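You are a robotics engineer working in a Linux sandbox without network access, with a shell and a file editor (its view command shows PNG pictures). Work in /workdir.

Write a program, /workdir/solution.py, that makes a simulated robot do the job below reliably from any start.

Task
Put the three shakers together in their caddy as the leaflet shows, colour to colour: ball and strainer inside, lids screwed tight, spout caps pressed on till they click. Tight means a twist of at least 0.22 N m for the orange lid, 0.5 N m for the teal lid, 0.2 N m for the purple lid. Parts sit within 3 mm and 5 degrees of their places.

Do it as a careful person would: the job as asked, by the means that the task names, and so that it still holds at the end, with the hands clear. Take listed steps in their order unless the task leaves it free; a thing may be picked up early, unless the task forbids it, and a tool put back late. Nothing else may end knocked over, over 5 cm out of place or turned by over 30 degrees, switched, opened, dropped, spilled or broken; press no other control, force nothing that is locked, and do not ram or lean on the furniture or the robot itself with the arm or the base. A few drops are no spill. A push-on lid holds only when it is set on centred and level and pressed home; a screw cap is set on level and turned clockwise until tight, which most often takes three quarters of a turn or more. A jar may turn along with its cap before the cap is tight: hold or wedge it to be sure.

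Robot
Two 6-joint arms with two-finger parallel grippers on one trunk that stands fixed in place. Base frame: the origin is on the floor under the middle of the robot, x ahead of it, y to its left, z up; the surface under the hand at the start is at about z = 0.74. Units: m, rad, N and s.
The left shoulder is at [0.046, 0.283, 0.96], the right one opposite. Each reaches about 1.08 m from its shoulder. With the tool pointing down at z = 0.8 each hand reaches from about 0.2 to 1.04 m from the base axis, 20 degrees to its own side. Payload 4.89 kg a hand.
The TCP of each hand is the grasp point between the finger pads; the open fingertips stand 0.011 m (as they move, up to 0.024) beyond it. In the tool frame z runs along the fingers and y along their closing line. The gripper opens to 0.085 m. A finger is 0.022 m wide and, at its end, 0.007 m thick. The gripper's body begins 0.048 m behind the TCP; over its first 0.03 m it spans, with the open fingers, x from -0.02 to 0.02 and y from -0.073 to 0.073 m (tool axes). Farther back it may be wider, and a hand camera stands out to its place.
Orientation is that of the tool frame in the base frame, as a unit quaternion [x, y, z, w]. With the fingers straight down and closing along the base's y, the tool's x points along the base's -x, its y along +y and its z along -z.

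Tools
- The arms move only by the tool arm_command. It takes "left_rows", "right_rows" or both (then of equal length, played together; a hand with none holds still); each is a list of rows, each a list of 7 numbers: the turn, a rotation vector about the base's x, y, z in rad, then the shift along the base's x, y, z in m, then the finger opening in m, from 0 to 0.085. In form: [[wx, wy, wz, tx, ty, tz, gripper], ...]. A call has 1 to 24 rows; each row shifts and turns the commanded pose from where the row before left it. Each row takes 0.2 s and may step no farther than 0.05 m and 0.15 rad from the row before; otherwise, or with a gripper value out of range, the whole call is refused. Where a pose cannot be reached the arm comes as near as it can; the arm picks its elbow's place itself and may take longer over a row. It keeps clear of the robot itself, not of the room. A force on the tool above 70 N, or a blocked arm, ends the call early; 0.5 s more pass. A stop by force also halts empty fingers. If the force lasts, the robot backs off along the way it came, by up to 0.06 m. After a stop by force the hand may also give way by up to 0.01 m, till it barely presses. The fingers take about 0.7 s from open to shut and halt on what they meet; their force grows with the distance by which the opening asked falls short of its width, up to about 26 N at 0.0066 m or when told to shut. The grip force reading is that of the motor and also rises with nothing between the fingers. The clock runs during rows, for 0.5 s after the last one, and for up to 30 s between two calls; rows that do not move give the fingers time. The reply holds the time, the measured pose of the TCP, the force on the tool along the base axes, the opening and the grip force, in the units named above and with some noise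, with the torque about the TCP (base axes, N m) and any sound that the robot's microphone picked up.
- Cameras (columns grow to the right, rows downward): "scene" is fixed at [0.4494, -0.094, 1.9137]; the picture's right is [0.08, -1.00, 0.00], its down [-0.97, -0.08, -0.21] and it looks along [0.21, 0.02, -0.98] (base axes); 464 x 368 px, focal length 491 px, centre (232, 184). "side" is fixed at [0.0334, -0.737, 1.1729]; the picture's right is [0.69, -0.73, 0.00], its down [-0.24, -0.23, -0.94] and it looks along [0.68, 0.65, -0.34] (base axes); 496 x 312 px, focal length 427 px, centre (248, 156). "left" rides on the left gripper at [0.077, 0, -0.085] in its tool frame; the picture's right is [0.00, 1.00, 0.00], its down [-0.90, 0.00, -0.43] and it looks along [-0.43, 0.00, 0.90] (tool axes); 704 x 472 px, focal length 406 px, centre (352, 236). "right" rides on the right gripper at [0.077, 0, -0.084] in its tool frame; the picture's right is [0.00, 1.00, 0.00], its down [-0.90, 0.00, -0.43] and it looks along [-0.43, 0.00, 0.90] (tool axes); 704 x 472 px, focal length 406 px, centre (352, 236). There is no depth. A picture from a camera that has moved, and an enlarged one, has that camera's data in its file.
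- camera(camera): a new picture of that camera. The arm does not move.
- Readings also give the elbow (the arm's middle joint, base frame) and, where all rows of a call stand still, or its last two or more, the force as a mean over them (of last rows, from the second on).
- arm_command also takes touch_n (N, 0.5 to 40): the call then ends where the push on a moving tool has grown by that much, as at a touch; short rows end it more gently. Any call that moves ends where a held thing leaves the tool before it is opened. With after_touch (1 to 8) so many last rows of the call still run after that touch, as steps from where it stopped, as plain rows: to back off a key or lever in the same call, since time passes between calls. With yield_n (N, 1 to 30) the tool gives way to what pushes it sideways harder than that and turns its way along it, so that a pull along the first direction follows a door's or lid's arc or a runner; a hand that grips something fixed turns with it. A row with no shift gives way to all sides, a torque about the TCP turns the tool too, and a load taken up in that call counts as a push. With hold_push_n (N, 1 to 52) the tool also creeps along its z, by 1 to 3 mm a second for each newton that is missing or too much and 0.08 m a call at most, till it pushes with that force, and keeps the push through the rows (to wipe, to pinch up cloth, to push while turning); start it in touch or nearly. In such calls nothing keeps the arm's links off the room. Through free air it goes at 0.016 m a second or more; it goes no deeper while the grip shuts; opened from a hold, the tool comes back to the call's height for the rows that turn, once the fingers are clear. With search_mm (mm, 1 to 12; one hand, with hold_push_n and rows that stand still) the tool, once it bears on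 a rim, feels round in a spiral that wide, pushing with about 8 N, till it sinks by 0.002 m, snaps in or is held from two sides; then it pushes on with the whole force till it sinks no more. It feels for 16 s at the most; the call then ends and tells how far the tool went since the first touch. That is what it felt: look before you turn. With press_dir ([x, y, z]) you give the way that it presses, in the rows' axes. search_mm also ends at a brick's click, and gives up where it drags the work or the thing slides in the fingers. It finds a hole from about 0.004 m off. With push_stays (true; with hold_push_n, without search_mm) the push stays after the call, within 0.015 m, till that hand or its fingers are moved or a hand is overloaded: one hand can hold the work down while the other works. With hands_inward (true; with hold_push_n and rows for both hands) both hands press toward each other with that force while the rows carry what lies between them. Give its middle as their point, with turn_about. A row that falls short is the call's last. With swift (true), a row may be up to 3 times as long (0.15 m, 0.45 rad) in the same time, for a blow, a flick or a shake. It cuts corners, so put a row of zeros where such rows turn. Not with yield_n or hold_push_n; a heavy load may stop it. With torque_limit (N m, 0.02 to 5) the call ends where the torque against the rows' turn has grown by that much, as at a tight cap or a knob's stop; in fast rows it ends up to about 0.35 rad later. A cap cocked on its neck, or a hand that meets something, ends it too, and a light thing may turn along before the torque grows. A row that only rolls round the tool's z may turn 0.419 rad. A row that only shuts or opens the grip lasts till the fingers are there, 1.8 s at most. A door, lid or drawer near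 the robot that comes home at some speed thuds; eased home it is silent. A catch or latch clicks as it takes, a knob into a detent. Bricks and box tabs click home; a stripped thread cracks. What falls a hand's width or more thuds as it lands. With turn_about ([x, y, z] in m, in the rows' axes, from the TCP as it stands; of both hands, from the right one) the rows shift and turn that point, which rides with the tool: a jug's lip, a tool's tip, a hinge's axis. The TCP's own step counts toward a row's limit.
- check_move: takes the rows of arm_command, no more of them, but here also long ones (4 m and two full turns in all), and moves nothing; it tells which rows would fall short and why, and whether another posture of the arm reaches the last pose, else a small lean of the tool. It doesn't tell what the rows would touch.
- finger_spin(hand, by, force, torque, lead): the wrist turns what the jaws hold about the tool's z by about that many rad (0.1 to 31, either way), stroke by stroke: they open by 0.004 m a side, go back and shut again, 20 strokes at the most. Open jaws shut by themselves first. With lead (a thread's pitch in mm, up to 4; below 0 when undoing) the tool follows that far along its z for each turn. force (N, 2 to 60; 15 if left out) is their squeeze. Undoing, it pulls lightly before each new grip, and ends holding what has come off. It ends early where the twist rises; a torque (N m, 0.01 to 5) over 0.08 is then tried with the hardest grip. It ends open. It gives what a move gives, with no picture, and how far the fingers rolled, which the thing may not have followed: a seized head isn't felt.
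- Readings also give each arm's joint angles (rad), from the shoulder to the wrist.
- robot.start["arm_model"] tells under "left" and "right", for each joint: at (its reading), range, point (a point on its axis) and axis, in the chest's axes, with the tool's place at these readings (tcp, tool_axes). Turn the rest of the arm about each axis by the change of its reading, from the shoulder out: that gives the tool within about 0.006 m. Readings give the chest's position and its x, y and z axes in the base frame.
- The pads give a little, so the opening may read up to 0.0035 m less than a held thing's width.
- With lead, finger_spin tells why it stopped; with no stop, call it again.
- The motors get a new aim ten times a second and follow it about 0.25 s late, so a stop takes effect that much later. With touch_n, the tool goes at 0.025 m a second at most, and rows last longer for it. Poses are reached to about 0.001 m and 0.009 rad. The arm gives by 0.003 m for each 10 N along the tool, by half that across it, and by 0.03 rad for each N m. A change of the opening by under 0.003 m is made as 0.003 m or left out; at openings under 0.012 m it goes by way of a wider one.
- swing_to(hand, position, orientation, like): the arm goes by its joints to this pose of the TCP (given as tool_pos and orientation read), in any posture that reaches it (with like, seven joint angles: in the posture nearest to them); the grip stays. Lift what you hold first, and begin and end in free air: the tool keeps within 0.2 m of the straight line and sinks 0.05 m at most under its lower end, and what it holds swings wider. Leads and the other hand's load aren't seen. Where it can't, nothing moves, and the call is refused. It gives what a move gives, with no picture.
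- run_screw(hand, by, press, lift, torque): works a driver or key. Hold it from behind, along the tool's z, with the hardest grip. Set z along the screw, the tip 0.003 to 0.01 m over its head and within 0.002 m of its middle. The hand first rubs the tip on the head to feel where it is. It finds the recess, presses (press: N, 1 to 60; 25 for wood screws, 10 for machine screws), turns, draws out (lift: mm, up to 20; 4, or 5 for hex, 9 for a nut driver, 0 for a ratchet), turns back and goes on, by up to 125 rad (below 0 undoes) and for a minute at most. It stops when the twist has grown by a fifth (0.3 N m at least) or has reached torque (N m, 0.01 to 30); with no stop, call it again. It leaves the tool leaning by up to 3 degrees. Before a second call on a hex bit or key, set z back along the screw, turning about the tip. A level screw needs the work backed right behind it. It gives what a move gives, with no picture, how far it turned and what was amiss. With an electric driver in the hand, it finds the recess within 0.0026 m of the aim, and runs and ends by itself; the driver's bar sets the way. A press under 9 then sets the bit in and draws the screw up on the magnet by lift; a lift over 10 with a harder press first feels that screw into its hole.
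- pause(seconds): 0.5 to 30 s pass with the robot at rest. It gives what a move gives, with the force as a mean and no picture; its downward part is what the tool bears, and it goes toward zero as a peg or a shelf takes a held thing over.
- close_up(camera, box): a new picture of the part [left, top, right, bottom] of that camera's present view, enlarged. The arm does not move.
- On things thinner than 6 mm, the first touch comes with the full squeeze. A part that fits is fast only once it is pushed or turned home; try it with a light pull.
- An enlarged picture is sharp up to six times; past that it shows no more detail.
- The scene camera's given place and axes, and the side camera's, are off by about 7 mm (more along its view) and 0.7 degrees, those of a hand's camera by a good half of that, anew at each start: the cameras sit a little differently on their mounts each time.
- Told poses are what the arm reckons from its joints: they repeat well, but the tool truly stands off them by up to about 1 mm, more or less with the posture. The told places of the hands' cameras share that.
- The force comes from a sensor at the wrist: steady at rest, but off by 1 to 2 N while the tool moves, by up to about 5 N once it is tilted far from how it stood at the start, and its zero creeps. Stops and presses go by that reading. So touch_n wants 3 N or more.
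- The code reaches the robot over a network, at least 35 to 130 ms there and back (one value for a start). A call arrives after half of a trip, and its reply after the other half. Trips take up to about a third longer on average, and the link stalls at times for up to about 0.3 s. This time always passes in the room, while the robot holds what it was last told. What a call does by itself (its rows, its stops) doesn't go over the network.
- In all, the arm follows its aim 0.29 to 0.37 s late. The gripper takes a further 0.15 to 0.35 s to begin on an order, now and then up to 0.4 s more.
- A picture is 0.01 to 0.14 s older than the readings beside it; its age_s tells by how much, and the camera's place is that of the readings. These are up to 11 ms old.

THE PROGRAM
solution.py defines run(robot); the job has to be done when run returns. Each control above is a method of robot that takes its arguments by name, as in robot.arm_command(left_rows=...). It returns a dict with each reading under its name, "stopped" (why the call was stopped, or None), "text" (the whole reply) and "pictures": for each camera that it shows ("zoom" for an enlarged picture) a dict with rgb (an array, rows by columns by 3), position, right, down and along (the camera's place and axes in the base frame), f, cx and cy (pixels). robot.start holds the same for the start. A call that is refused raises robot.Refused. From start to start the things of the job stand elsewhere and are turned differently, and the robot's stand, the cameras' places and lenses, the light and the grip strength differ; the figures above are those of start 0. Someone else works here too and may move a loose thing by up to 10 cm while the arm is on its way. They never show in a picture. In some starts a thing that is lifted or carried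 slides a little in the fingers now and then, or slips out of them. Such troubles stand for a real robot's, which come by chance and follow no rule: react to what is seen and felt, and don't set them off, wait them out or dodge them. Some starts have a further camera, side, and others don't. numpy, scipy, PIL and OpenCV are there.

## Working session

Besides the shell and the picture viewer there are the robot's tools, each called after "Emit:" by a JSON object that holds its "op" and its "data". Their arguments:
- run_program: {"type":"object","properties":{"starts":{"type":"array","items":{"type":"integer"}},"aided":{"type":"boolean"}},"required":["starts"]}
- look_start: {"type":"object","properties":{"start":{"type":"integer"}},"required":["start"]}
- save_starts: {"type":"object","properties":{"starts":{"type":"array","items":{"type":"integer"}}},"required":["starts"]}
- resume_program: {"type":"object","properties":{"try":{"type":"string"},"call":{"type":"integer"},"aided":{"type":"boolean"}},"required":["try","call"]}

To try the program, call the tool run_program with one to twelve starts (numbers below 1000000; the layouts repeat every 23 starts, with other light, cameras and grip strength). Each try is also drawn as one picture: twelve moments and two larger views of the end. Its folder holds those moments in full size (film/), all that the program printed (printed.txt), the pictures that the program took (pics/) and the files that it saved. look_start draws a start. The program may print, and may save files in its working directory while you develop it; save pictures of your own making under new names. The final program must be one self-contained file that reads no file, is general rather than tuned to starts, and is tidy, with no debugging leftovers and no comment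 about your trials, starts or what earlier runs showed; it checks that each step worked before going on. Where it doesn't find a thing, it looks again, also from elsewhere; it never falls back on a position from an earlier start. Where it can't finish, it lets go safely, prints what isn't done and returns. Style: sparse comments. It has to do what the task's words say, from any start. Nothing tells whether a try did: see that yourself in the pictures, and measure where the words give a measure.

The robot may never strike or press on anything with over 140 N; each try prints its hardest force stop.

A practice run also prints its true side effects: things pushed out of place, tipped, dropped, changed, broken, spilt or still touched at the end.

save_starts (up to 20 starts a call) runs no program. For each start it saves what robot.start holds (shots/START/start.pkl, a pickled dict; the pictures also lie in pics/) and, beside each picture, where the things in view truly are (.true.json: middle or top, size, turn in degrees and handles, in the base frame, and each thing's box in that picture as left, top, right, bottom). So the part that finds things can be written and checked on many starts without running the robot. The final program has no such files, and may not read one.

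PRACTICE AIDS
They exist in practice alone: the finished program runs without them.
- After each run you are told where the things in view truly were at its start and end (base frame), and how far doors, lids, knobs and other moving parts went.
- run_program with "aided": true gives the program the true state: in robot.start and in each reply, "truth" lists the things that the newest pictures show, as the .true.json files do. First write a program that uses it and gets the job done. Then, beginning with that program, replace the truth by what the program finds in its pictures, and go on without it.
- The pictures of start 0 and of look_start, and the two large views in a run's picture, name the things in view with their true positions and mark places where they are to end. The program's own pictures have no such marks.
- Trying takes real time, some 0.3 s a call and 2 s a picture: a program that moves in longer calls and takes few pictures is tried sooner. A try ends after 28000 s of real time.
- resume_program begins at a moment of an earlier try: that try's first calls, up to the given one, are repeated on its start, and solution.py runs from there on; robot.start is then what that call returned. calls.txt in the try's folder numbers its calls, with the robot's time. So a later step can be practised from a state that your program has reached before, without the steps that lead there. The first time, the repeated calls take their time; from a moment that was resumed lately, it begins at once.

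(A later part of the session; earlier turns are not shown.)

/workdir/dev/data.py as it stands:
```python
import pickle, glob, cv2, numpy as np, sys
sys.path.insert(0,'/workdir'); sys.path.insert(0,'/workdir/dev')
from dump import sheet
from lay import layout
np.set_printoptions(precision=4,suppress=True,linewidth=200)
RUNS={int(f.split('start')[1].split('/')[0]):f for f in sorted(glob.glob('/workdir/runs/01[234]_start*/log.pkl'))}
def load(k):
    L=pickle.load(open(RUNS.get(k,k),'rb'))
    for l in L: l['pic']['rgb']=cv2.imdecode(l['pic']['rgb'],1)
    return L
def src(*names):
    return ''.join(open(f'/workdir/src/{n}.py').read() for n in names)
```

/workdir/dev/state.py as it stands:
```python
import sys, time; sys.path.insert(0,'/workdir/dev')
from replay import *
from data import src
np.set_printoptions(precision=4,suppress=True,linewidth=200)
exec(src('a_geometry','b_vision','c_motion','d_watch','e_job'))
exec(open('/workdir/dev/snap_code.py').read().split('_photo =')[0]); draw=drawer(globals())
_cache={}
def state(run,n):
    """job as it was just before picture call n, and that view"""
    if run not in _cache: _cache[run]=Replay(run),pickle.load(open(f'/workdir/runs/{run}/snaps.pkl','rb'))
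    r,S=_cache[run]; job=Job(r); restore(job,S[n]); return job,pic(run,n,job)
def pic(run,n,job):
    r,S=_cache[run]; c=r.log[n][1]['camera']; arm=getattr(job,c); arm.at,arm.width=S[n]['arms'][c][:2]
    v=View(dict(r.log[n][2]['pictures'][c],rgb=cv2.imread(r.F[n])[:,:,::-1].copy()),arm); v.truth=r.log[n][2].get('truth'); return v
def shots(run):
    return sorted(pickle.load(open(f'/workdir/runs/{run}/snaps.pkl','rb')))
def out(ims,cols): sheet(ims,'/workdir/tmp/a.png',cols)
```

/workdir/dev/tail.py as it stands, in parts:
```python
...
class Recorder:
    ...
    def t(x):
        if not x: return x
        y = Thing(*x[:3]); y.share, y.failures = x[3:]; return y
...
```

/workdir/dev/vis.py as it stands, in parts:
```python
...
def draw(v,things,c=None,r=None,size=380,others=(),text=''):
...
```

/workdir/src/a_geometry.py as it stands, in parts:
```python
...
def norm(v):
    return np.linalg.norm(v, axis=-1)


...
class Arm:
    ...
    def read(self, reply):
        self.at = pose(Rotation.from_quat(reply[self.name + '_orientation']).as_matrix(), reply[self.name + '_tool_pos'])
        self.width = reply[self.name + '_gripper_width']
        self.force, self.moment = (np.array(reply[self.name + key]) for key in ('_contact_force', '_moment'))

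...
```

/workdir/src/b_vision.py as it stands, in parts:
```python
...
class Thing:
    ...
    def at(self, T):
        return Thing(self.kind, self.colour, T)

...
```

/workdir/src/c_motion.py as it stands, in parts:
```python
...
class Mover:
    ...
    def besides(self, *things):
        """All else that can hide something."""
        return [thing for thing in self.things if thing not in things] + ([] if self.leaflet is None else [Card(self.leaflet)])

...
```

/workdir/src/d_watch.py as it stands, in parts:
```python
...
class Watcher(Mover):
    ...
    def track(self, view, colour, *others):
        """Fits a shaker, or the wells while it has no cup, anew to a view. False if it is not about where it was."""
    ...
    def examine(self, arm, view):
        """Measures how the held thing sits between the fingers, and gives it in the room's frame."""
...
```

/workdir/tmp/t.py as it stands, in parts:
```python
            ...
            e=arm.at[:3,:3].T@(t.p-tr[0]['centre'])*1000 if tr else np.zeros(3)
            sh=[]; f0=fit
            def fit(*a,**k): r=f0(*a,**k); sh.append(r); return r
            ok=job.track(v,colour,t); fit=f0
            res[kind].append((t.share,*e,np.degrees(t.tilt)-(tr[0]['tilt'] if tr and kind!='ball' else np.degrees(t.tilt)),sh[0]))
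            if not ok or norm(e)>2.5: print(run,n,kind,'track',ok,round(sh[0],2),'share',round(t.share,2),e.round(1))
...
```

```bash
cd /workdir && cat src/e_job.py
```

```text
# ---------------------------------------------------------------- handling

# Ways to hold a part: its width there, the middle of that stretch along its axis, how far past that middle the
# fingertips may go, how far they pass the axis, the largest angle between tool and axis (degrees), and a cost.
GRIPS = {
    'cup': [(0.053, 0, -0.023, 0.012, 180, 0), (0.052, 0, -0.034, 0.006, 180, 0.4), (0.053, 0, 0.005, 0.01, 180, 0.6)],
    'ball': [(0.0296, 0, 0.009, 0.009, 50, 0), (0.0296, 0, 0.005, 0.005, 50, 0.4)],
    'strainer': [(0.0127, 0.005, 0.004, 0.004, 30, 0), (0.053, -0.002, 0.01, 0.007, 180, 0.6), (0.053, -0.002, 0.006, 0.004, 180, 0.9)],
    'lid': [(0.0606, -0.007, 0.0085, 0.009, 180, 0), (0.0606, -0.007, 0.004, 0.005, 180, 0.4)],
    'cap': [(0.0255, 0, 0.0055, 0.006, 180, 0), (0.0255, 0, 0.0055, 0.002, 180, 0.2), (0.0255, 0, 0.003, 0.002, 180, 0.5)]}
STRAIGHT, LEANS = np.radians(22), np.radians([-58, 45])
TOPPLE = {'cup': 0.03, 'ball': np.pi, 'strainer': 0.85, 'lid': 0.75, 'cap': 0.3}
SLUMP = {'cup': np.pi / 2, 'ball': 0, 'strainer': 2.6, 'lid': 2.58, 'cap': np.pi / 2}
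HOVER = 0.07


def upright(R, held, p):
    """The tool pose, nearest to the axes R, that has the held thing upright at p."""
    R = frame(np.zeros(3), R @ held.axis)[:3, :3].T @ R
    return pose(R, p - R @ held.p)


def about(T, p, angles):
    """T turned about the vertical through p."""
    return pose(turn(np.multiply.outer(angles, UP)), p) @ shifted(T, -p)


def crowding(gap):
    return np.where(gap > 0.001, 40 * np.clip(0.015 - gap, 0, None) + 400 * np.clip(0.005 - gap, 0, None), np.inf)


class Handler(Watcher):
    """Picks parts up however they lie, and stands them upright if need be."""

    def plan_grasp(self, arm, thing, near=None, at=None):
        """The best grasp of the thing, were it at that pose: cost, tool pose, opening and width.
        With near, only grasps that are turned about like that tool pose count."""
        room, thing = self.room(arm, [thing]), thing if at is None else thing.at(at)
        base = frame(thing.p, thing.axis)
        leans = np.radians([0, *(k * a for a in (10, 20, 30, 40, 50, 60, 75, 90, 105, 120, 135, 150, 165) for k in (1, -1)), 180])
        lean, heading = (x.ravel() for x in np.meshgrid(leans, np.radians(np.arange(0, 360, 10)) + np.arctan2(*thing.axis[1::-1])))
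        R = base[:3, :3] @ pointing(heading, lean)
        slope = angle(R[:, :, 2], -UP)
        tilt = np.maximum(lean - LEANS[1], LEANS[0] - lean).clip(0)
        again = np.where(tilt < TOPPLE[thing.kind], 3 + tilt, 6) * (abs(lean) > STRAIGHT) * (thing.kind != 'ball')
        outward = np.arctan2(*(thing.p - arm.base)[1::-1])
        effort = again + 1.2 * np.minimum(abs(lean), 1) + 0.4 * slope + 0.15 * angle(R[:, :, 1], turn(outward * UP) @ LEFT)
        allowed = (slope < 1.08) & (True if near is None else (R * near[:3, :3]).sum((1, 2)) > 2.85)
        best = np.inf, None, None, None
        for (width, middle, past, over, steepest, extra), (play, tight) in itertools.product(GRIPS[thing.kind], ((0.016, 0), (0.007, 0.4))):
            order = np.argsort(effort)
            order = order[(allowed & (abs(lean) <= np.radians(steepest) + 1e-6))[order]]
            for i in np.array_split(order, 1 + len(order) // 40):
                if not len(i) or effort[i[0]] + extra + tight > best[0]:
                    break
                along = middle + np.where(abs(lean[i]) < 1.6, 1, -1) * (over * abs(np.cos(lean[i])) + 0.011 * abs(np.sin(lean[i])) - past)
                T = pose(R[i], thing.p + np.outer(along, thing.axis) + (over - fingertip(width)) * R[i, :, 2])
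                coming = np.array([shifted(T, -back * R[i, :, 2]) for back in (0, 0.02, 0.045, HOVER)])
                going = np.array([shifted(T, up * UP) for up in (0, 0.03, 0.06)])
                gap = np.minimum(self.gaps(arm, coming, room, width + play).min(0), self.gaps(arm, going, room, width).min(0))
                cost = effort[i] + extra + tight + crowding(gap) + 3 * np.clip(0.25 - arm.inverse(T)[1], 0, None)
                if cost.min() < best[0]:
                    best = cost.min(), T[cost.argmin()], width + play, width
        return best

    def nudge(self, arm, thing):
        """Rolls or drags a hemmed-in thing toward more room, under the shut fingertips."""
        ways = directions(90, 12) if thing.tilt < 0.8 else [k * unit(np.cross(UP, thing.axis)) for k in (1, -1)]
        way = min(ways, key=lambda way: sum(min(self.plan_grasp(arm, thing, at=shifted(thing.T, by * way))[0], 30) for by in (0.025, 0.05)))
        heading, lean = (x.ravel() for x in np.meshgrid(np.radians(np.arange(0, 360, 15)), np.radians([0, 15, -15, 30, -30, 45, -45])))
        R, reach = pointing(heading, lean), min(thing.shape.radius, 0.009 if thing.kind in ('lid', 'strainer') else 1)
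        top = thing.p + UP * thing.shape.below(-thing.axis) - 0.4 * reach * way
        T = pose(R, top - fingertip(0) * R[:, :, 2] - 0.01 * np.sign(lean)[:, None] * R[:, :, 0])
        poses = np.array([shifted(T, d) for d in (0.03 * UP, -0.004 * UP, 0.04 * way)])
        cost = crowding(self.gaps(arm, poses, self.room(arm, [thing]), 0).min(0)) + abs(lean)
        if cost.min() < np.inf:
            self.grip(arm, 0)
            self.travel(arm, poses[0, cost.argmin()])
            if self.feel(arm, shifted(T[cost.argmin()], -0.006 * UP), 3, 0.015):
                self.command(arm, np.tile([0, 0, 0, *0.0017 * way], (24, 1)), hold_push_n=3, press_dir=[0, 0, -1])
                thing.T = shifted(thing.T, 0.02 * way)
            self.move(arm, shifted(arm.at, 0.03 * UP), 0.04)

    def pick(self, arm, thing):
        views = self.study(arm, thing)
        self.refine(views, thing)
        _, T, opening, width = self.plan_grasp(arm, thing)
        if T is None:
            if self.plan_grasp(self.other(arm), thing)[1] is None:
                self.nudge(arm, thing)
            raise Trouble(f'there is no room to grasp the {thing}')
        self.grip(arm, opening)
        self.travel(arm, shifted(T, -HOVER * T[:3, 2]))
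        view = self.photo(arm)
        self.notice(view)
        if thing not in self.loose or not self.refine([*views, view], thing):
            raise Trouble(f'the {thing} has moved')
        _, T, opening, width = self.plan_grasp(arm, thing, T)
        if T is None:
            raise Trouble(f'there is no room to grasp the {thing}')
        self.grip(arm, opening)
        self.move(arm, shifted(T, -(HOVER - 0.015) * T[:3, 2]))
        if self.feel(arm, T, 6) and norm(arm.at[:3, 3] - T[:3, 3]) > 0.003:
            self.withdraw(arm)
            raise Trouble(f'the fingers met something on their way to the {thing}')
        self.grip(arm, 0)
        if not -0.012 < arm.width - width < 0.004:
            self.grip(arm, opening)
            self.withdraw(arm)
            raise Trouble(f'the fingers missed the {thing}')
        self.forget(thing)
        local = np.linalg.inv(arm.at) @ thing.T
        arm.held = thing.at(frame(local[:3, 3] * [1, 0, 1], unit(local[:3, 2] * [1, 0, 1])))
        self.move(arm, [shifted(arm.at, up * UP) for up in (0.01, 0.06)], np.array([0.04, 0.1]))

    def release(self, arm, play=0.012):
        arm.held = None
        self.grip(arm, arm.width + play)
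        self.withdraw(arm, 0.05)

    def set_down(self, arm):
        """Sets the held thing on a free spot: upright if the hand can lean that far, else ready to be stood up."""
        held, room = arm.held, self.room(arm)
        lean = np.arctan2(-held.axis[0], -held.axis[2])
        stances = [(abs(tilt), tilt) for tilt in (lean - np.clip(lean, *(LEANS * k)) for k in (1, 0.85, 0.6)) if abs(tilt) < TOPPLE[held.kind]]
        stances += [(3, tilt) for tilt in SLUMP[held.kind] * np.array([1, -1])] + [(6, lean)]
        places = [(x, y, MAT) for x in (-0.07, 0.06) for y in (-0.36, -0.28, -0.21, 0.21, 0.28, 0.36)]
        places += [(x, y, TABLE) for x in (-0.21, -0.27) for y in np.linspace(-0.42, 0.42, 9)]
        places = mapped(self.mat, np.array(places))
        free = Room(furniture(None, None)[0], [solid for thing in self.things for solid in thing.solids()], (np.zeros((1, 3)), 0))
        space = free.clearance(places[:, None] + 0.04 * UP, np.zeros(1)) - np.hypot(held.shape.radius, held.shape.half)
        places, space, options = places[space > 0.01], space[space > 0.01], []
        hand = hand_balls(arm.width)
        for effort, tilt in stances:
            R = pointing(np.radians(np.arange(0, 360, 20)), np.array((lean - tilt + np.pi) % (2 * np.pi) - np.pi))
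            tips = (hand[:, 3] - (hand[:, :3] - held.p) @ R[0, 2]).max()
            T = pose(R, places[:, None] + UP * max(held.shape.below(R[0] @ held.axis), min(tips, 0.03) + 0.001) - R @ held.p).reshape(-1, 4, 4)
            leaving = np.array([T, shifted(T, -0.05 * T[:, :3, 2])])
            gap = np.minimum(self.gaps(arm, leaving, room, arm.width + 0.014).min(0), self.gaps(arm, shifted(T, 0.04 * UP), room, arm.width, True))
            cost = effort + crowding(gap) + 3 * np.clip(0.3 - arm.inverse(T)[1], 0, None)
            cost += np.repeat(norm(places - arm.at[:3, 3]) + 15 * np.clip(0.06 - space, 0, None), len(R))
            options += [(cost[i], effort, T[i]) for i in np.argsort(cost)[:30] if cost[i] < np.inf]
        best = np.inf, None, None
        for cost, effort, T in sorted(options, key=lambda option: option[0]):
            if cost < best[0] and effort > 2:
                cost += min(self.plan_grasp(arm, held, at=T @ held.T)[0], 9) - 4
            if cost < best[0]:
                best = cost, effort, T
        _, effort, T = best
        if T is None:
            raise Trouble(f'there is no room to set the {held} down')
        self.travel(arm, shifted(T, 0.04 * UP))
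        self.move(arm, shifted(T, 0.015 * UP))
        self.feel(arm, shifted(T, -0.012 * UP), 3.5, 0.012)
        thing = held.at(arm.at @ held.T)
        if effort < 2:
            thing.T = pose(p=thing.p + UP * (held.shape.half - held.shape.below(thing.axis)))
        self.loose.append(thing)
        self.release(arm, 0.014)


# ---------------------------------------------------------------- the job

# Heights of each part's middle over that of its well: where it begins to enter, where it first rests, and its place.
HEIGHTS = {'cup': (0.07, 0.04, 0.04), 'ball': (0.109, 0.109, 0.004), 'strainer': (0.106, 0.098, 0.098),
           'lid': (0.12, 0.112, 0.1055), 'cap': (0.137, 0.125, 0.124)}
TIGHT = {'orange': 0.22, 'teal': 0.5, 'purple': 0.2}
STEPS = ('cup', 'ball', 'strainer', 'lid', 'twist', 'cap', 'click')


class Job(Handler):
    def seat(self, colour, kind, stage):
        """Where the part's middle belongs at this stage, centred on what carries it."""
        shaker = self.shakers[colour]
        under = shaker[{'cup': 'well', 'cap': 'lid'}.get(kind, 'cup')]
        return np.r_[under.p[:2], shaker['well'].p[2] + HEIGHTS[kind][stage]]

    def fetch(self, kind, colours):
        """Picks up the handiest loose part of the kind, and gives the arm that holds it."""
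        options = [(self.plan_grasp(arm, thing)[0] + 2 * max(0, arm.side * (self.mat[1, 3] - thing.p[1])) + thing.failures, arm, thing)
                   for thing in self.loose if thing.kind == kind and (kind in PLAIN or thing.colour in colours) for arm in self.arms]
        if not options:
            return None
        _, arm, thing = min(options, key=lambda option: (option[0], option[2].failures, norm(option[2].p - option[1].base)))
        thing.failures += 1
        self.pick(arm, thing)
        return arm

    def aim(self, arm, colour):
        """Carries the held part over its shaker, and measures both in one picture."""
        held, shaker = arm.held, self.shakers[colour]
        entry, rest = (self.seat(colour, held.kind, stage) for stage in (0, 1))
        headings = np.radians(np.arange(-120, 121, 15))
        T = about(upright(pointing(0., 0.), held, rest), rest, headings)
        over = shifted(T, entry - rest + 0.03 * UP - 0.035 * unit(T[:, :3, 0] * [1, 1, 0]))
        leaving = np.array([T, shifted(T, -0.05 * T[:, :3, 2])])
        gap = np.minimum(self.gaps(arm, leaving, self.room(arm, list(shaker.values())), arm.width + 0.012).min(0),
                         self.gaps(arm, over, self.room(arm), arm.width, True))
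        cost = crowding(gap) + 0.3 * abs(headings)
        if cost.min() == np.inf:
            raise Trouble(f'there is no room to put the {held} in')
        self.travel(arm, over[cost.argmin()])
        view = self.photo(arm)
        thing = self.examine(arm, view)
        if thing.tilt > STRAIGHT:
            raise Trouble(f'the {held} has turned in the fingers')
        if self.track(view, colour, thing):
            return True
        self.locate_caddy(arm)
        return False

    def lower(self, arm, colour):
        """Lowers the held part into its place, and tells whether it got there."""
        held = arm.held
        entry, rest = (self.seat(colour, held.kind, stage) for stage in (0, 1))
        self.move(arm, [upright(arm.at[:3, :3], held, entry + up * UP) for up in (0.025, 0.012, 0.004)], np.array([0.06, 0.05, 0.03]))
        if held.kind == 'ball':
            tips = arm.at[2, 3] - fingertip(arm.width)
            self.move(arm, shifted(arm.at, UP * (self.shakers[colour]['cup'].p[2] + SHAPES['cup'].half + 0.004 - tips)), 0.03)
            return True
        self.feel(arm, shifted(arm.at, UP * (rest[2] - entry[2] - 0.008)), 4, 0.015)
        overhang = fingertip(arm.width) - held.p[2] - held.shape.half if held.kind == 'cap' else 0
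        if (arm.at @ held.T)[2, 3] < rest[2] + 0.003 + np.clip(overhang, 0, 0.006):
            return True
        self.move(arm, upright(arm.at[:3, :3], held, entry + 0.025 * UP), 0.05)
        return False

    def press(self, arm, force):
        """Presses straight down in small steps, eases off again, and tells whether there was a click."""
        before, clicked = arm.force[2], False
        for _ in range(14):
            reply = self.command(arm, [[0, 0, 0, 0, 0, -0.0015]])
            clicked = 'snap' in reply['text'] or 'click' in reply['text']
            if clicked or reply['stopped'] or arm.force[2] - before > force:
                break
        self.command(arm, [[0, 0, 0, 0, 0, 0.00045 * np.clip(arm.force[2] - before, 0, 40)]])
        return clicked

    def confirm(self, arm, colour, kind):
        """Looks whether a part of the kind sits in its place. One that is found askew counts as loose again."""
        shaker, views = self.shakers[colour], []
        shaker.pop(kind, None)
        part = Thing(kind, PLAIN.get(kind, colour), np.eye(4))
        ways = [(0.27, 0, 3)] if kind == 'ball' else [(0.21, heading, 70 if kind in ('lid', 'cap') else 40) for heading in (0, 40, -40)]
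        for view in self.looks(arm, self.seat(colour, kind, 2), ways):
            self.mind_caddy(view)
            views.append(view)
            low, high = (self.seat(colour, kind, stage) for stage in (2, 1))
            if kind == 'ball':
                part.T = pose(p=low)
                floor = low + 0.013 * np.array(directions(90, 12) + directions(30, 6))
                seated = view.read(view.mask('yellow'), view.pixels(floor)).mean() > 0.15
            else:
                trials = [part.at(frame((low + high) / 2 + up * UP, axis)) for up in (0, 0.008) for axis in (UP, *directions(14, 4))]
                part = identify(views, trials[:1 if len(views) == 1 else None], self.besides())
                level = part.tilt * max(part.shape.radius, part.shape.half) < 0.0025
                seated = part.share > 0.5 and level and norm((part.p - low)[:2]) < 0.003 and low[2] - 0.0025 < part.p[2] < high[2] + 0.0025
            if seated:
                part.T = pose(p=[*part.p[:2], np.clip(part.p[2], low[2], high[2])])
                shaker[kind] = part
                self.loose = [thing for thing in self.loose if norm(thing.p - part.p) > 0.03 and not (thing.like(part) and kind not in PLAIN)]
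                return True
        if part.share > 0.6 and all(norm(thing.p - part.p) > 0.02 for thing in self.loose):
            self.loose.append(part)
        return False

    def add(self, kind, colours):
        """Puts one part of the kind into one of these shakers, or brings it nearer to that. False if none is to be found."""
        self.recover()
        if any(part[0] == kind for part in self.missing()):
            if any([self.confirm(self.right, colour, kind) for colour in colours]):
                return True
        self.search()
        arm = self.fetch(kind, colours)
        if arm is None:
            return False
        held = arm.held
        if angle(held.axis, -UP) > STRAIGHT + 0.1 or kind == 'strainer' and arm.width > 0.02:
            self.set_down(arm)
            return True
        colour = max(colours, key=lambda one: (one == held.colour, norm(self.shakers[one]['well'].p - arm.at[:3, 3])))
        if not any(self.aim(arm, colour) and self.lower(arm, colour) for _ in range(4)):
            raise Trouble(f'the {held} does not go in')
        clicked = kind == 'cap' and self.press(arm, 24)
        self.release(arm, 0.009 if kind == 'ball' else 0.012)
        self.last_seen = arm.at[:3, 3]
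        if not self.confirm(arm, colour, kind):
            raise Trouble(f'the {held} does not sit in its place')
        if clicked:
            self.shakers[colour]['click'] = True
        return True

    def centre(self, arm, colour, view):
        """Measures the lid between the open fingers and sets the hand on its axis."""
        lid, cup = (self.shakers[colour][kind] for kind in ('lid', 'cup'))
        trial = lid.at(lid.T)
        if fit([view], [trial], (0.002, 0.002, 0.004, 0.02, 0.02, 0.02), self.besides(lid)) < 0.28:
            raise Trouble(f'the {lid} is not where it should be')
        lid.T, cup.T = pose(p=trial.p), pose(p=[*trial.p[:2], cup.p[2]])
        return pose(pointing(np.arctan2(-arm.at[0, 1], arm.at[1, 1]), 0.), lid.p + 0.004 * UP)

    def roll(self, arm, by, **options):
        count = 1 + int(abs(by) / 0.4)
        return self.command(arm, np.tile([0, 0, by / count, 0, 0, 0], (count, 1)), **options)

    def run_down(self, arm, colour):
        """Turns the lid clockwise in long strokes until it is down, or the cup turns along. Ends open round the lid."""
        lid, limit = self.shakers[colour]['lid'], arm.limits[5, 1] - 0.1
        self.grip(arm, 0.071)
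        self.travel(arm, pose(pointing(0., 0.), lid.p + 0.06 * UP))
        if self.feel(arm, self.centre(arm, colour, self.photo(arm)), 6):
            raise Trouble(f'the fingers met something on their way to the {lid}')
        for _ in range(4):
            if lid.p[2] < self.seat(colour, 'lid', 2)[2] + 0.0008:
                break
            self.roll(arm, arm.inverse(arm.at[None])[0][0, 5] * -arm.side + limit)
            self.move(arm, self.centre(arm, colour, self.photo(arm)))
            self.grip(arm, 0)
            stopped = self.roll(arm, -2 * limit, hold_push_n=5, torque_limit=0.3)['stopped']
            self.grip(arm, 0.071)
            self.centre(arm, colour, self.photo(arm))
            if stopped:
                break
        self.roll(arm, arm.inverse(np.array([arm.at, pose(pointing(0., 0.), arm.at[:3, 3])]))[0][:, 5] @ [-arm.side, arm.side])

    def hold_cup(self, arm, colour):
        """Takes hold of the cup from the front, under the other hand."""
        shaker = self.shakers[colour]
        heading, lean = (x.ravel() for x in np.meshgrid(np.radians(np.arange(-30, 31, 5)), np.radians([48, 52, 56])))
        R = pointing(heading + np.arctan2(*shaker['well'].T[1::-1, 0]), lean)
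        T = pose(R, shaker['cup'].p + 0.005 * UP - 0.008 * R[:, :, 2])
        coming = np.array([shifted(T, -back * R[:, :, 2]) for back in (0, 0.03, 0.06, 0.09)])
        cost = crowding(self.gaps(arm, coming, self.room(arm, list(shaker.values())), 0.067).min(0)) + abs(heading) - 2 * lean
        if cost.min() == np.inf:
            raise Trouble(f'there is no room to hold the {colour} cup')
        self.grip(arm, 0.067)
        self.travel(arm, coming[3, cost.argmin()])
        before = shaker['cup'].p
        if not self.track(self.photo(arm), colour) or self.feel(arm, shifted(T[cost.argmin()], shaker['cup'].p - before), 6):
            raise Trouble(f'the way to the {colour} cup is not free')
        self.grip(arm, 0)

    def twist(self, arm, colour):
        """Turns the lid in small steps against the held cup, and gives the highest twist."""
        wanted, most = TIGHT[colour] + 0.38, 0
        for _ in range(12):
            self.roll(arm, 0.45 - np.arctan2(-arm.at[0, 1], arm.at[1, 1]))
            self.move(arm, self.centre(arm, colour, self.photo(arm)))
            idle = arm.moment[2]
            self.grip(arm, 0)
            twist = max(most, 0.15)
            while most < wanted and np.arctan2(-arm.at[0, 1], arm.at[1, 1]) > -0.45:
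                self.check(arm, self.roll(arm, -0.07 if twist < 0.15 else -np.clip((wanted - twist) / 14, 0.015, 0.04))['stopped'])
                twist = arm.moment[2] - idle
                most = max(most, twist)
            self.roll(arm, 0.03 * most)
            self.grip(arm, 0.071)
            if most > TIGHT[colour] + 0.2:
                break
        return most

    def tighten(self, colour):
        top, side, lid = self.right, self.left, self.shakers[colour]['lid']
        if lid.p[2] > self.seat(colour, 'lid', 2)[2] + 0.002:
            self.run_down(top, colour)
            self.withdraw(top)
        try:
            self.hold_cup(side, colour)
            self.grip(top, 0.071)
            self.travel(top, pose(pointing(0., 0.), lid.p + 0.06 * UP), alone=False)
            try:
                if self.feel(top, self.centre(top, colour, self.photo(top)), 6):
                    raise Trouble(f'the fingers met something on their way to the {lid}')
                twist = self.twist(top, colour)
            finally:
                self.grip(top, 0.071)
                self.withdraw(top)
                self.park(top)
        finally:
            self.grip(side, 0.067)
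            self.withdraw(side, 0.09)
        for view in self.looks(side, lid.p, [(0.21, 0, 70)]):
            self.centre(side, colour, view)
        if twist < TIGHT[colour] + 0.1 or lid.p[2] > self.seat(colour, 'lid', 2)[2] + 0.0025:
            raise Trouble(f'the {lid} is not down and tight')
        self.shakers[colour]['twist'] = twist

    def click(self, colour):
        """Presses a cap home with the shut fingertips."""
        arm, cap = self.right, self.shakers[colour]['cap']
        top = pose(pointing(0., 0.), cap.p + UP * (cap.shape.half + fingertip(0)))
        self.grip(arm, 0)
        self.travel(arm, shifted(top, 0.02 * UP))
        clicked = self.feel(arm, shifted(top, -0.004 * UP), 4, 0.015) and self.press(arm, 32)
        self.withdraw(arm, 0.04)
        if not (self.confirm(arm, colour, 'cap') and clicked):
            raise Trouble(f'the {cap} has not clicked')
        self.shakers[colour]['click'] = True

    def recover(self):
        """Sets down what a hand still holds."""
        for arm in self.arms:
            if arm.held:
                self.command(arm, np.zeros((2, 6)))
                if arm.width > 0.006:
                    self.set_down(arm)
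                else:
                    self.last_seen, arm.held = arm.at[:3, 3], None

    def attempt(self, action, *arguments):
        try:
            return action(*arguments)
        except (Trouble, self.robot.Refused, np.linalg.LinAlgError) as trouble:
            print(trouble)
            if action != self.recover:
                self.attempt(self.recover)

    def work(self):
        for k, step in enumerate(STEPS):
            self.absent, misses = set(), 0
            for n in range(18 if step in PARTS else 6):
                colours = [colour for colour, shaker in self.shakers.items() if step not in shaker and all(x in shaker for x in STEPS[:k])]
                if not colours or misses == 2:
                    break
                if step not in PARTS:
                    self.attempt(self.tighten if step == 'twist' else self.click, colours[n % len(colours)])
                else:
                    misses += self.attempt(self.add, step, colours) is False

    def finish(self):
        for arm in self.arms:
            self.attempt(self.park, arm)
        for colour in COLOURS:
            undone = [step for step in STEPS if step not in self.shakers.get(colour, ())]
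            print(f'{colour} shaker:', 'not done: ' + ', '.join(undone) if undone else f'done, lid tight at {self.shakers[colour]["twist"]:.2f} N m')


def run(robot):
    job = Job(robot)
    job.attempt(job.survey)
    job.work()
    job.finish()
```

```bash
cd /workdir && python - <<'E'
s=open('tmp/t.py').read()
s=s.replace("""            sh=[]; f0=fit
            def fit(*a,**k): r=f0(*a,**k); sh.append(r); return r
            ok=job.track(v,colour,t); fit=f0
""","""            sh=[]; M=sys.modules['state']; f0=M.fit
            def fit(*a,**k): r=f0(*a,**k); sh.append(r); return r
            M.fit=fit; ok=job.track(v,colour,t); M.fit=f0
""")
open('tmp/t.py','w').write(s)
E
time python tmp/t.py 2>&1 | tail -40
```

```text
015_start11 414 lid track False 0.3 share 0.75 [-0.1 -0.5 -0. ]
015_start11 435 lid track False 0.17 share 0.72 [ 1.4 -0.3  0.2]
015_start3 106 ball track True 0.71 share 0.4 [-3.4 -0.2  5. ]
015_start3 127 ball track True 0.68 share 0.47 [-2.9 -0.2  5.5]
015_start7 127 ball track True 0.71 share 0.57 [-2.   0.7  3.3]
015_start9 187 ball track True 0.75 share 0.49 [-4.   0.2  4.6]
cup 34 share min/med 0.6 0.72 err mean [ 0.1 -0.1 -0.1  0.2] sd [0.9 0.8 0.5 0.3] track min/med 0.75 0.84
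ball 31 share min/med 0.4 0.52 err mean [-0.2  0.1  0.4  0. ] sd [1.3 0.4 1.8 0. ] track min/med 0.64 0.71
strainer 33 share min/med 0.59 0.68 err mean [ 0.3 -0.2 -0.2 -0.3] sd [0.9 0.8 0.5 1.2] track min/med 0.59 0.71
lid 30 share min/med 0.57 0.74 err mean [-0.1 -0.  -0.2 -0. ] sd [0.5 0.5 0.5 0.5] track min/med 0.17 0.58
cap 44 share min/med 0.42 0.72 err mean [-0.3 -0.1  0.4 -1. ] sd [0.8 0.5 0.8 1.4] track min/med 0.65 0.79
real	0m15.442s
user	0m14.899s
sys	0m0.544s
```

```bash
cd /workdir && cat dev/tail.py && cat dev/tr.py && ls runs | tail -20 && df -h /workdir | tail -1
```

```text
import sys, pickle, time, traceback, functools
np.set_printoptions(precision=4, suppress=True, linewidth=200)
TRACE, DEPTH, REC = [], [0], [None]

def pack(r):
    r = dict(r); r['pictures'] = {k: {a: b for a, b in v.items() if a != 'rgb'} for k, v in r.get('pictures', {}).items()}
    return r

class Recorder:
    def __init__(s, robot):
        s.r, s.start, s.Refused, s.log, s.t, s.truth = robot, robot.start, robot.Refused, [('start', {}, pack(robot.start))], 0, None
    def __getattr__(s, name):
        def call(**k):
            try: r = getattr(s.r, name)(**k)
            except s.r.Refused as e:
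                s.log.append((name, k, str(e))); raise
            s.log.append((name, k, pack(r))); s.t = r.get('t', s.t); s.truth = r.get('truth') or s.truth
            if r.get('stopped'): note('   STOP', r['stopped'][:110])
            if 'heard' in r['text']: note('   HEARD', r['text'].split('heard')[1][:50].replace('\n', ' '))
            return r
        return call

def note(*a):
    TRACE.append(f'{len(REC[0].log) - 1:4d} {REC[0].t:6.1f} ' + '  ' * DEPTH[0] + ' '.join(map(str, a)))

def show(x):
    if isinstance(x, Thing):
        s = f'<{x} {x.p} tilt {np.degrees(x.tilt):.1f} sh {x.share:.2f}'
        near = [t for t in REC[0].truth or () if x.kind in t['name'].split()[-1] and norm(x.p - t['centre']) < .03]
        if near: s += f' err {np.round(1000 * (x.p - near[0]["centre"]), 1)} ttilt {near[0]["tilt"]}'
        return s + '>'
    if isinstance(x, Arm): return x.name
    if isinstance(x, View): return 'view'
    if isinstance(x, np.ndarray) and x.shape == (4, 4): return f'T{x[:3, 3]} z{np.round(x[:3, 2], 2)} y{np.round(x[:3, 1], 2)}'
    if isinstance(x, (list, tuple)): return '[' + ', '.join(map(show, x)) + ']'
    if isinstance(x, float): return f'{x:.4f}'
    return str(x)

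def traced(cls, name, result=True):
    f = getattr(cls, name)
    def g(self, *a, **k):
        note(name, *map(show, a)); DEPTH[0] += 1
        try:
            r = f(self, *a, **k)
            if r is not None and result: note('->', show(r))
            if name in ('survey', 'search'):
                if name == 'survey': note('mat', show(self.mat), 'leaflet', show(self.leaflet), 'mounts', self.left.mount, self.right.mount); [note(show(t)) for t in self.things]
                else: note('absent', self.absent)
            if name in ('study',): note('=', show(a[-1]))
            return r
        except Trouble as e:
            if not hasattr(e, 'seen'): e.seen = 1; note('!!!', e)
            raise
        finally: DEPTH[0] -= 1
    setattr(cls, name, g)

for name in TRACED if 'TRACED' in globals() else 'survey locate_caddy study examine pick set_down add aim lower press confirm centre run_down hold_cup twist tighten click track nudge forget'.split():
    if hasattr(Job, name): traced(Job, name, name != 'study')

_identify = identify
def identify(views, candidates, others):
    best = _identify(views, candidates, others)
    if DEPTH[0] and sys._getframe(1).f_code.co_name in ('confirm', 'study'): note('id', len(views), show(best), f'lead {best.lead:.0f}')
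    return best


SNAPS = {}
def snapshot(job):
    t = lambda x: x and (x.kind, x.colour, x.T.copy(), x.share, x.failures)
    return dict(shakers={c: {k: t(x) if isinstance(x, Thing) else x for k, x in s.items()} for c, s in job.shakers.items()}, loose=[t(x) for x in job.loose],
                mat=job.mat, leaflet=job.leaflet, arms={a.name: (a.at.copy(), a.width, a.opening, a.mount.copy(), t(a.held)) for a in job.arms})
def restore(job, s, poses=True):
    def t(x):
        if not x: return x
        y = Thing(*x[:3]); y.share, y.failures = x[3:]; return y
    job.shakers = {c: {k: t(x) if isinstance(x, tuple) else x for k, x in d.items()} for c, d in s['shakers'].items()}
    job.loose, job.mat, job.leaflet = [t(x) for x in s['loose']], s['mat'], s['leaflet']
    for a in job.arms:
        at, width, a.opening, a.mount, held = s['arms'][a.name]; a.held = t(held)
        if poses: a.at, a.width = at, width
_photo = Job.photo
def photo(self, arm):
    SNAPS[len(REC[0].log)] = snapshot(self); return _photo(self, arm)
Job.photo = photo

main = run
def run(robot):
    rec = REC[0] = Recorder(robot); t0, c0 = time.time(), time.process_time()
    try: main(rec)
    except Exception: print(traceback.format_exc()[-1500:])
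    print(f'[sim {rec.t:.0f} s, calls {len(rec.log)}, pictures {sum(x[0] == "camera" for x in rec.log)}, real {time.time() - t0:.0f} s, cpu {time.process_time() - c0:.0f} s]')
    if 'REPLAY' not in globals():
        open('trace.txt', 'w').write('\n'.join(TRACE) + '\n'); pickle.dump(rec.log, open('log.pkl', 'wb')); pickle.dump(SNAPS, open('snaps.pkl', 'wb'))
import sys,re
run,a,b=sys.argv[1],int(sys.argv[2]),int(sys.argv[3]); pat=sys.argv[4] if len(sys.argv)>4 else ''
ctx=''
for l in open(f'/workdir/runs/{run}/trace.txt'):
    n=int(l.split()[0]); body=l[11:].rstrip(); w=body.split()[0]
    if w in('confirm','add','tighten','click'): ctx=w
    if w=='id' and run<'016' and body.split()[1]=='1' and ctx!='confirm' and 'ID' not in pat: continue
    if w in('examine','study','centre'): continue
    if w in('follow_caddy','track'): body=body.split('view')[0]
    body=re.sub(r'(\d\.\d{3})\d',r'\1',body); body=re.sub(r'(?<=\S) +',' ',body).replace('[ ','[').replace(' ]',']').replace('white ','').replace('yellow ','').replace('0.','.') if 1 else body
    if a<=n<=b and (pat in('','ID') or re.search(pat,body)): print(n,body[:170])
013_start11
013_start14
013_start17
013_start18
013_start4
013_start5
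013_start9
014_start2
015_start0
015_start1
015_start10
015_start11
015_start21
015_start3
015_start4
015_start5
015_start6
015_start7
015_start8
015_start9
/dev/vda        252G  3.5G   78G   5% /
```

```bash
cd /workdir && cat dev/snap_code.py | head -60; cat > tmp/t2.py <<'E'
import sys; sys.path.insert(0,'/workdir/dev')
from state import *
ims=[]
for run,n in (('015_start11',414),('015_start11',435),('015_start3',106),('015_start9',187)):
    job,v=state(run,n); arm=v.arm
    T=open(f'runs/{run}/trace.txt').read().splitlines()
    t=job.examine(arm,v)
    print(run,n,t,t.p,t.share,[ (x['name'],x['centre']) for x in v.truth if norm(t.p-x['centre'])<.1])
    for c,s in job.shakers.items(): print(c,{k:x.p for k,x in s.items() if isinstance(x,Thing)})
    ims.append(draw(v,[t]+job.caddy))
out(ims,2)
E
python tmp/t2.py; python dev/tr.py 015_start11 395 445
```

```text
SNAPS = {}
def snapshot(job):
    t = lambda x: x and (x.kind, x.colour, x.T.copy(), x.share, x.failures)
    return dict(shakers={c: {k: t(x) if isinstance(x, Thing) else x for k, x in s.items()} for c, s in job.shakers.items()}, loose=[t(x) for x in job.loose],
                mat=job.mat, leaflet=job.leaflet, arms={a.name: (a.at.copy(), a.width, a.opening, a.mount.copy(), t(a.held)) for a in job.arms})
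def restore(job, s, poses=True):
    def t(x):
        if not x: return x
        y = Thing(*x[:3]); y.share, y.failures = x[3:]; return y
    job.shakers = {c: {k: t(x) if isinstance(x, tuple) else x for k, x in d.items()} for c, d in s['shakers'].items()}
    job.loose, job.mat, job.leaflet = [t(x) for x in s['loose']], s['mat'], s['leaflet']
    for a in job.arms:
        at, width, a.opening, a.mount, held = s['arms'][a.name]; a.held = t(held)
        if poses: a.at, a.width = at, width
_photo = Job.photo
def photo(self, arm):
    SNAPS[len(REC[0].log)] = snapshot(self); return _photo(self, arm)
Job.photo = photo
015_start11 414 purple lid [ 0.7249 -0.1335  0.919 ] 0.7541420180162054 [('white strainer', [0.696, -0.116, 0.867]), ('purple lid', [0.725, -0.133, 0.919])]
orange {'well': array([0.6952, 0.0746, 0.7687]), 'cup': array([0.6954, 0.0749, 0.8087]), 'ball': array([0.6955, 0.0748, 0.7727]), 'strainer': array([0.6937, 0.0743, 0.8667])}
teal {'well': array([ 0.6949, -0.0201,  0.7687]), 'cup': array([ 0.6957, -0.0204,  0.8087]), 'ball': array([ 0.6958, -0.0204,  0.7727]), 'strainer': array([ 0.6959, -0.0207,  0.8667]), 'lid': array([ 0.6961, -0.0215,  0.88  ])}
purple {'well': array([ 0.6947, -0.115 ,  0.7687]), 'cup': array([ 0.6944, -0.1158,  0.8087]), 'ball': array([ 0.6945, -0.116 ,  0.7727]), 'strainer': array([ 0.6924, -0.1165,  0.8667])}
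015_start11 435 orange lid [0.7276 0.0747 0.9188] 0.720199419337125 [('white strainer', [0.696, 0.075, 0.867]), ('orange lid', [0.729, 0.075, 0.919])]
orange {'well': array([0.6926, 0.0747, 0.7687]), 'cup': array([0.6928, 0.075 , 0.8087]), 'ball': array([0.6929, 0.0749, 0.7727]), 'strainer': array([0.691 , 0.0743, 0.8667])}
teal {'well': array([ 0.6949, -0.0201,  0.7687]), 'cup': array([ 0.6957, -0.0203,  0.8087]), 'ball': array([ 0.6958, -0.0203,  0.7727]), 'strainer': array([ 0.6959, -0.0206,  0.8667]), 'lid': array([ 0.6961, -0.0214,  0.88  ])}
purple {'well': array([ 0.6972, -0.1149,  0.7687]), 'cup': array([ 0.6947, -0.1161,  0.8087]), 'ball': array([ 0.697 , -0.1159,  0.7727]), 'strainer': array([ 0.695 , -0.1165,  0.8667]), 'lid': array([ 0.6959, -0.1164,  0.8801])}
015_start3 106 yellow ball [0.6854 0.0238 0.899 ] 0.4044181596318794 [('orange shaker cup', [0.646, 0.025, 0.809]), ('mixing ball', [0.682, 0.024, 0.904])]
orange {'well': array([0.6447, 0.0237, 0.7694]), 'cup': array([0.645 , 0.0238, 0.8094])}
teal {'well': array([ 0.6443, -0.0713,  0.7694]), 'cup': array([ 0.644 , -0.072 ,  0.8094])}
purple {'well': array([ 0.6441, -0.1662,  0.7694]), 'cup': array([ 0.6441, -0.1656,  0.8094])}
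015_start9 187 yellow ball [0.63   0.0302 0.9084] 0.48646735937414987 [('mixing ball', [0.626, 0.03, 0.913])]
orange {'well': array([0.5944, 0.125 , 0.7696]), 'cup': array([0.5944, 0.1245, 0.8096]), 'ball': array([0.5944, 0.1245, 0.7736])}
teal {'well': array([0.5943, 0.0301, 0.7696]), 'cup': array([0.5948, 0.0299, 0.8096])}
purple {'well': array([ 0.5943, -0.0649,  0.7696]), 'cup': array([ 0.5944, -0.0647,  0.8096]), 'ball': array([ 0.5944, -0.0647,  0.7736])}
395         STOP stopped in row 7 (right hand): the force on the tool changed by as much as was asked; the commanded pose now l
395      -> True
397    confirm right teal <teal lid [.000 -.000 .003] tilt 179.7 sh .00>
400      id 1 <teal lid [.696 -.021 .88] tilt .2 sh .77 err [.1 -.5 .] ttilt 0> lead 33
400      -> True
400      = <teal lid [.696 -.021 .88] tilt .0 sh .00 err [.1 -.5 .] ttilt 0>
400    -> True
400  add lid [orange, purple]
400    pick right <purple lid [.679 -.527 .762] tilt .5 sh .81 err [-.2 .3 .6] ttilt 0>
404        id 2 <purple lid [.679 -.527 .762] tilt .2 sh .82 err [-.1 .3 .1] ttilt 0> lead 32
404        = <purple lid [.679 -.527 .762] tilt .2 sh .82 err [-.1 .3 .1] ttilt 0>
410      forget <purple lid [.679 -.527 .762] tilt .0 sh .82 err [-.1 1.3 -.9] ttilt 0>
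412        -> <purple lid [.679 -.528 .822] tilt .4 sh .83 err [-.8 .2 -.9] ttilt 0>
412    aim right purple
414        -> <purple lid [.724 -.133 .919] tilt .2 sh .75 err [-.1 -.5 .] ttilt 0>
414      follow_caddy 
414        -> True
414      -> True
414    lower right purple
416         STOP stopped in row 7 (right hand): the force on the tool changed by as much as was asked; the commanded pose now l
416      -> True
418    confirm right purple <purple lid [.000 -.000 .003] tilt 179.5 sh .00>
421      id 1 <purple lid [.695 -.116 .880] tilt .3 sh .81 err [-.1 -.4 .1] ttilt 0> lead 38
421      -> True
421      = <purple lid [.695 -.116 .880] tilt .0 sh .00 err [-.1 -.4 .1] ttilt 0>
421    -> True
421  add lid [orange]
421    pick right <orange lid [.826 -.453 .766] tilt 11.8 sh .86 err [-1. .2 -1.1] ttilt 11>
425        id 2 <orange lid [.825 -.454 .767] tilt 11.4 sh .85 err [-1.1 -.1 -.2] ttilt 11> lead 31
425        = <orange lid [.825 -.454 .767] tilt 11.4 sh .85 err [-1.1 -.1 -.2] ttilt 11>
431      forget <orange lid [.825 -.454 .767] tilt 11.3 sh .85 err [-1.1 -. -.3] ttilt 10>
433        -> <orange lid [.826 -.454 .827] tilt 1.4 sh .81 err [-1. -.4 -.3] ttilt 10>
433    aim right orange
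435        -> <orange lid [.727 .074 .918] tilt .3 sh .72 err [-1.3 -.3 -.2] ttilt 1>
435      follow_caddy 
435        -> True
435      -> True
435    lower right orange
437         STOP stopped in row 7 (right hand): the force on the tool changed by as much as was asked; the commanded pose now l
437      -> True
439    confirm right orange <orange lid [.000 -.000 .004] tilt 179.2 sh .00>
442      id 1 <orange lid [.695 .074 .879] tilt .3 sh .82 err [-.8 -.7 -.1] ttilt 0> lead 37
442      -> True
442      = <orange lid [.695 .074 .879] tilt .0 sh .00 err [-.8 -.7 -.1] ttilt 0>
442    -> True
442  tighten orange
442    run_down right orange
445        -> T[.695 .074 .883] z[. . -1.] y[-. 1. .]
```

View /workdir/tmp/a.png

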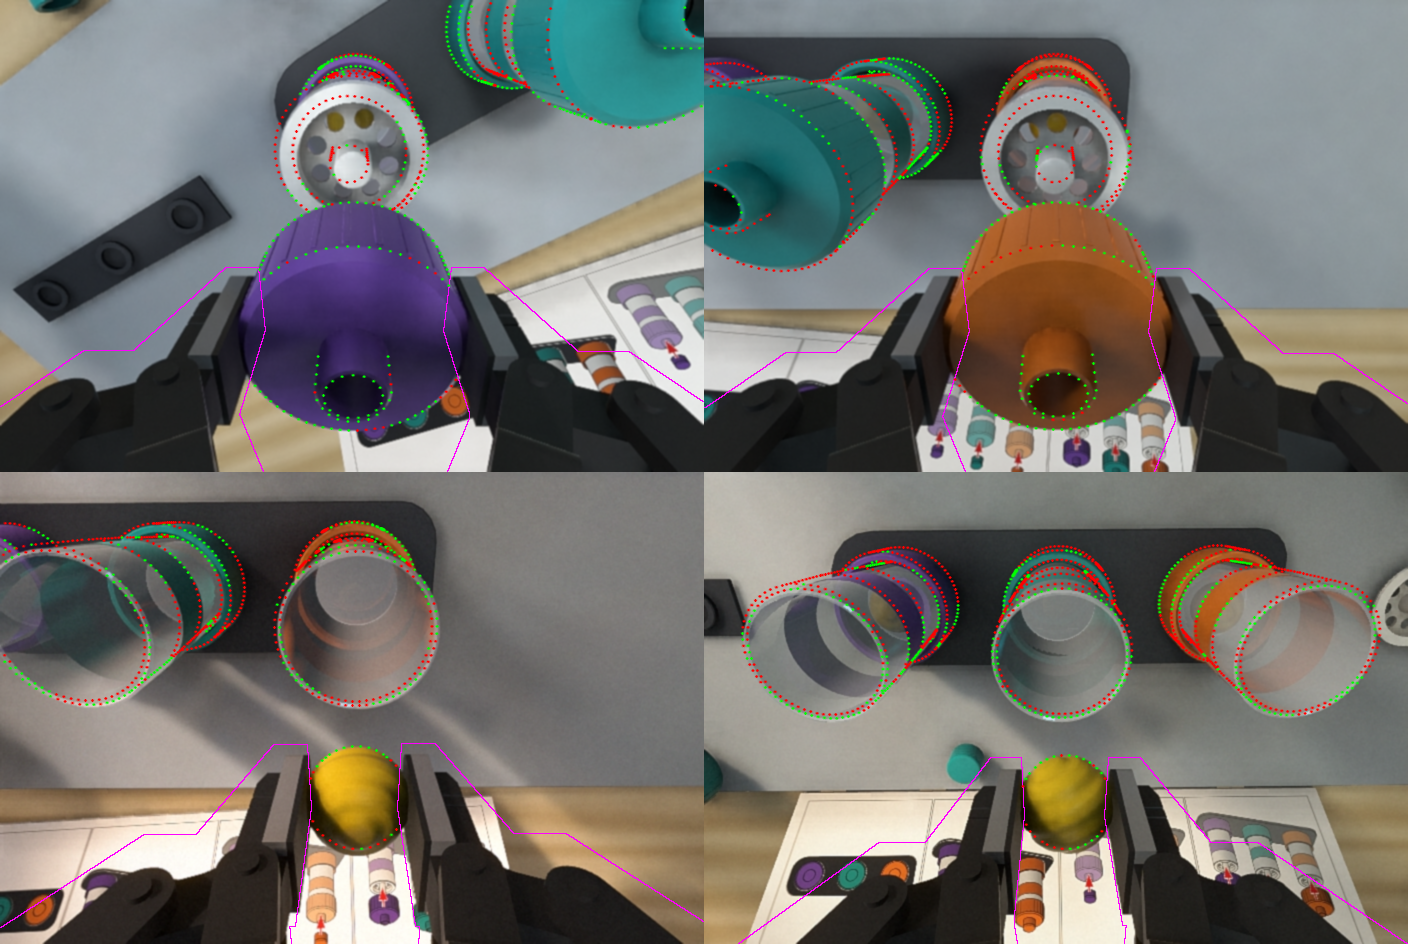

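```bash
cd /workdir && cat > tmp/t3.py <<'E'
import sys; sys.path.insert(0,'/workdir/dev')
from state import *
import glob, collections
M=sys.modules['state']
rng=np.random.default_rng(0)
res=collections.defaultdict(list); off=[]; cerr=[]
for f in sorted(glob.glob('runs/015*/snaps.pkl')):
    run=f.split('/')[1]; T=open(f'runs/{run}/trace.txt').read().splitlines(); have=set(shots(run))
    for l in T:
        if ' id ' in l and 'strainer' in l and ' 0.86' in l and 'err' in l:
            cerr.append([float(x) for x in l.split('err [')[1].split(']')[0].split()])
    for i,l in enumerate(T):
        if ' aim ' in l and 'examine' in T[i+1]:
            n=int(T[i+1].split()[0]); colour=l.split()[-1]
            if n not in have: continue
            job,v=state(run,n); arm=v.arm; kind=arm.held.kind
            if kind!='lid': continue
            log=_cache[run][0].log if 0 else M._cache[run][0].log
            cup=[t['centre'] for k in range(n+12) if isinstance(log[k][2],dict) for t in log[k][2].get('truth') or () if t['name']==colour+' shaker cup' and k<=n][-1]
            sh=job.shakers[colour]
            st=[t['centre'] for t in v.truth if 'strainer' in t['name'] and norm(sh['strainer'].p-t['centre'])<.02]
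            if not st: continue
            st=np.array(st[0]); cup=np.array(cup); off.append((st-cup)[:2]*1000)
            t=job.examine(arm,v)
            for rep in range(3):
                e=rng.normal(0,.001,3)*[1,1,0]; e2=rng.normal(0,.0007,3)*[1,1,0]
                for name,kinds in (('cup',['cup']),('both',['cup','strainer']),('conc',['cup','strainer']),('all',['cup','strainer','well'])):
                    sh['cup'].T[:2,3]=(cup+e)[:2]; sh['strainer'].T[:2,3]=(cup+e if name=='conc' else st+e+e2)[:2]
                    group=[sh[k] for k in kinds]; trial=[x.at(x.T) for x in group]
                    share=fit([v],trial,(0.004,0.004,1e-4,1e-4,1e-4,0.02),[t,*job.besides(*group)])
                    res[name].append((share,*((trial[0].p-cup)[:2]*1000)))
off=np.array(off); print('strainer off cup',off.mean(0).round(1),off.std(0).round(1),abs(off).max(0))
cerr=np.array(cerr); print('confirm err',len(cerr),cerr.mean(0).round(1),cerr.std(0).round(1),abs(cerr).max(0))
for k,r in res.items():
    r=np.array(r); print(k,len(r),'share',np.percentile(r[:,0],[0,5,50]).round(2),'err',r[:,1:].mean(0).round(1),r[:,1:].std(0).round(1),norm(r[:,1:]).max().round(1))
E
python tmp/t3.py
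```

```text
strainer off cup [0.3 0.4] [0.5 0.6] [1. 1.]
confirm err 43 [-0.8 -0.6  0.6] [1.1 0.8 0.9] [2.9 2.2 2.7]
cup 90 share [0.34 0.43 0.58] err [ 0.2 -0.1] [0.6 0.5] 1.3
both 90 share [0.37 0.47 0.61] err [ 0.2 -0.1] [0.8 0.8] 3.3
conc 90 share [0.41 0.51 0.59] err [0.3 0.2] [0.6 0.5] 2.0
all 90 share [0.21 0.36 0.51] err [ 0.2 -0.1] [0.8 0.8] 2.5
```

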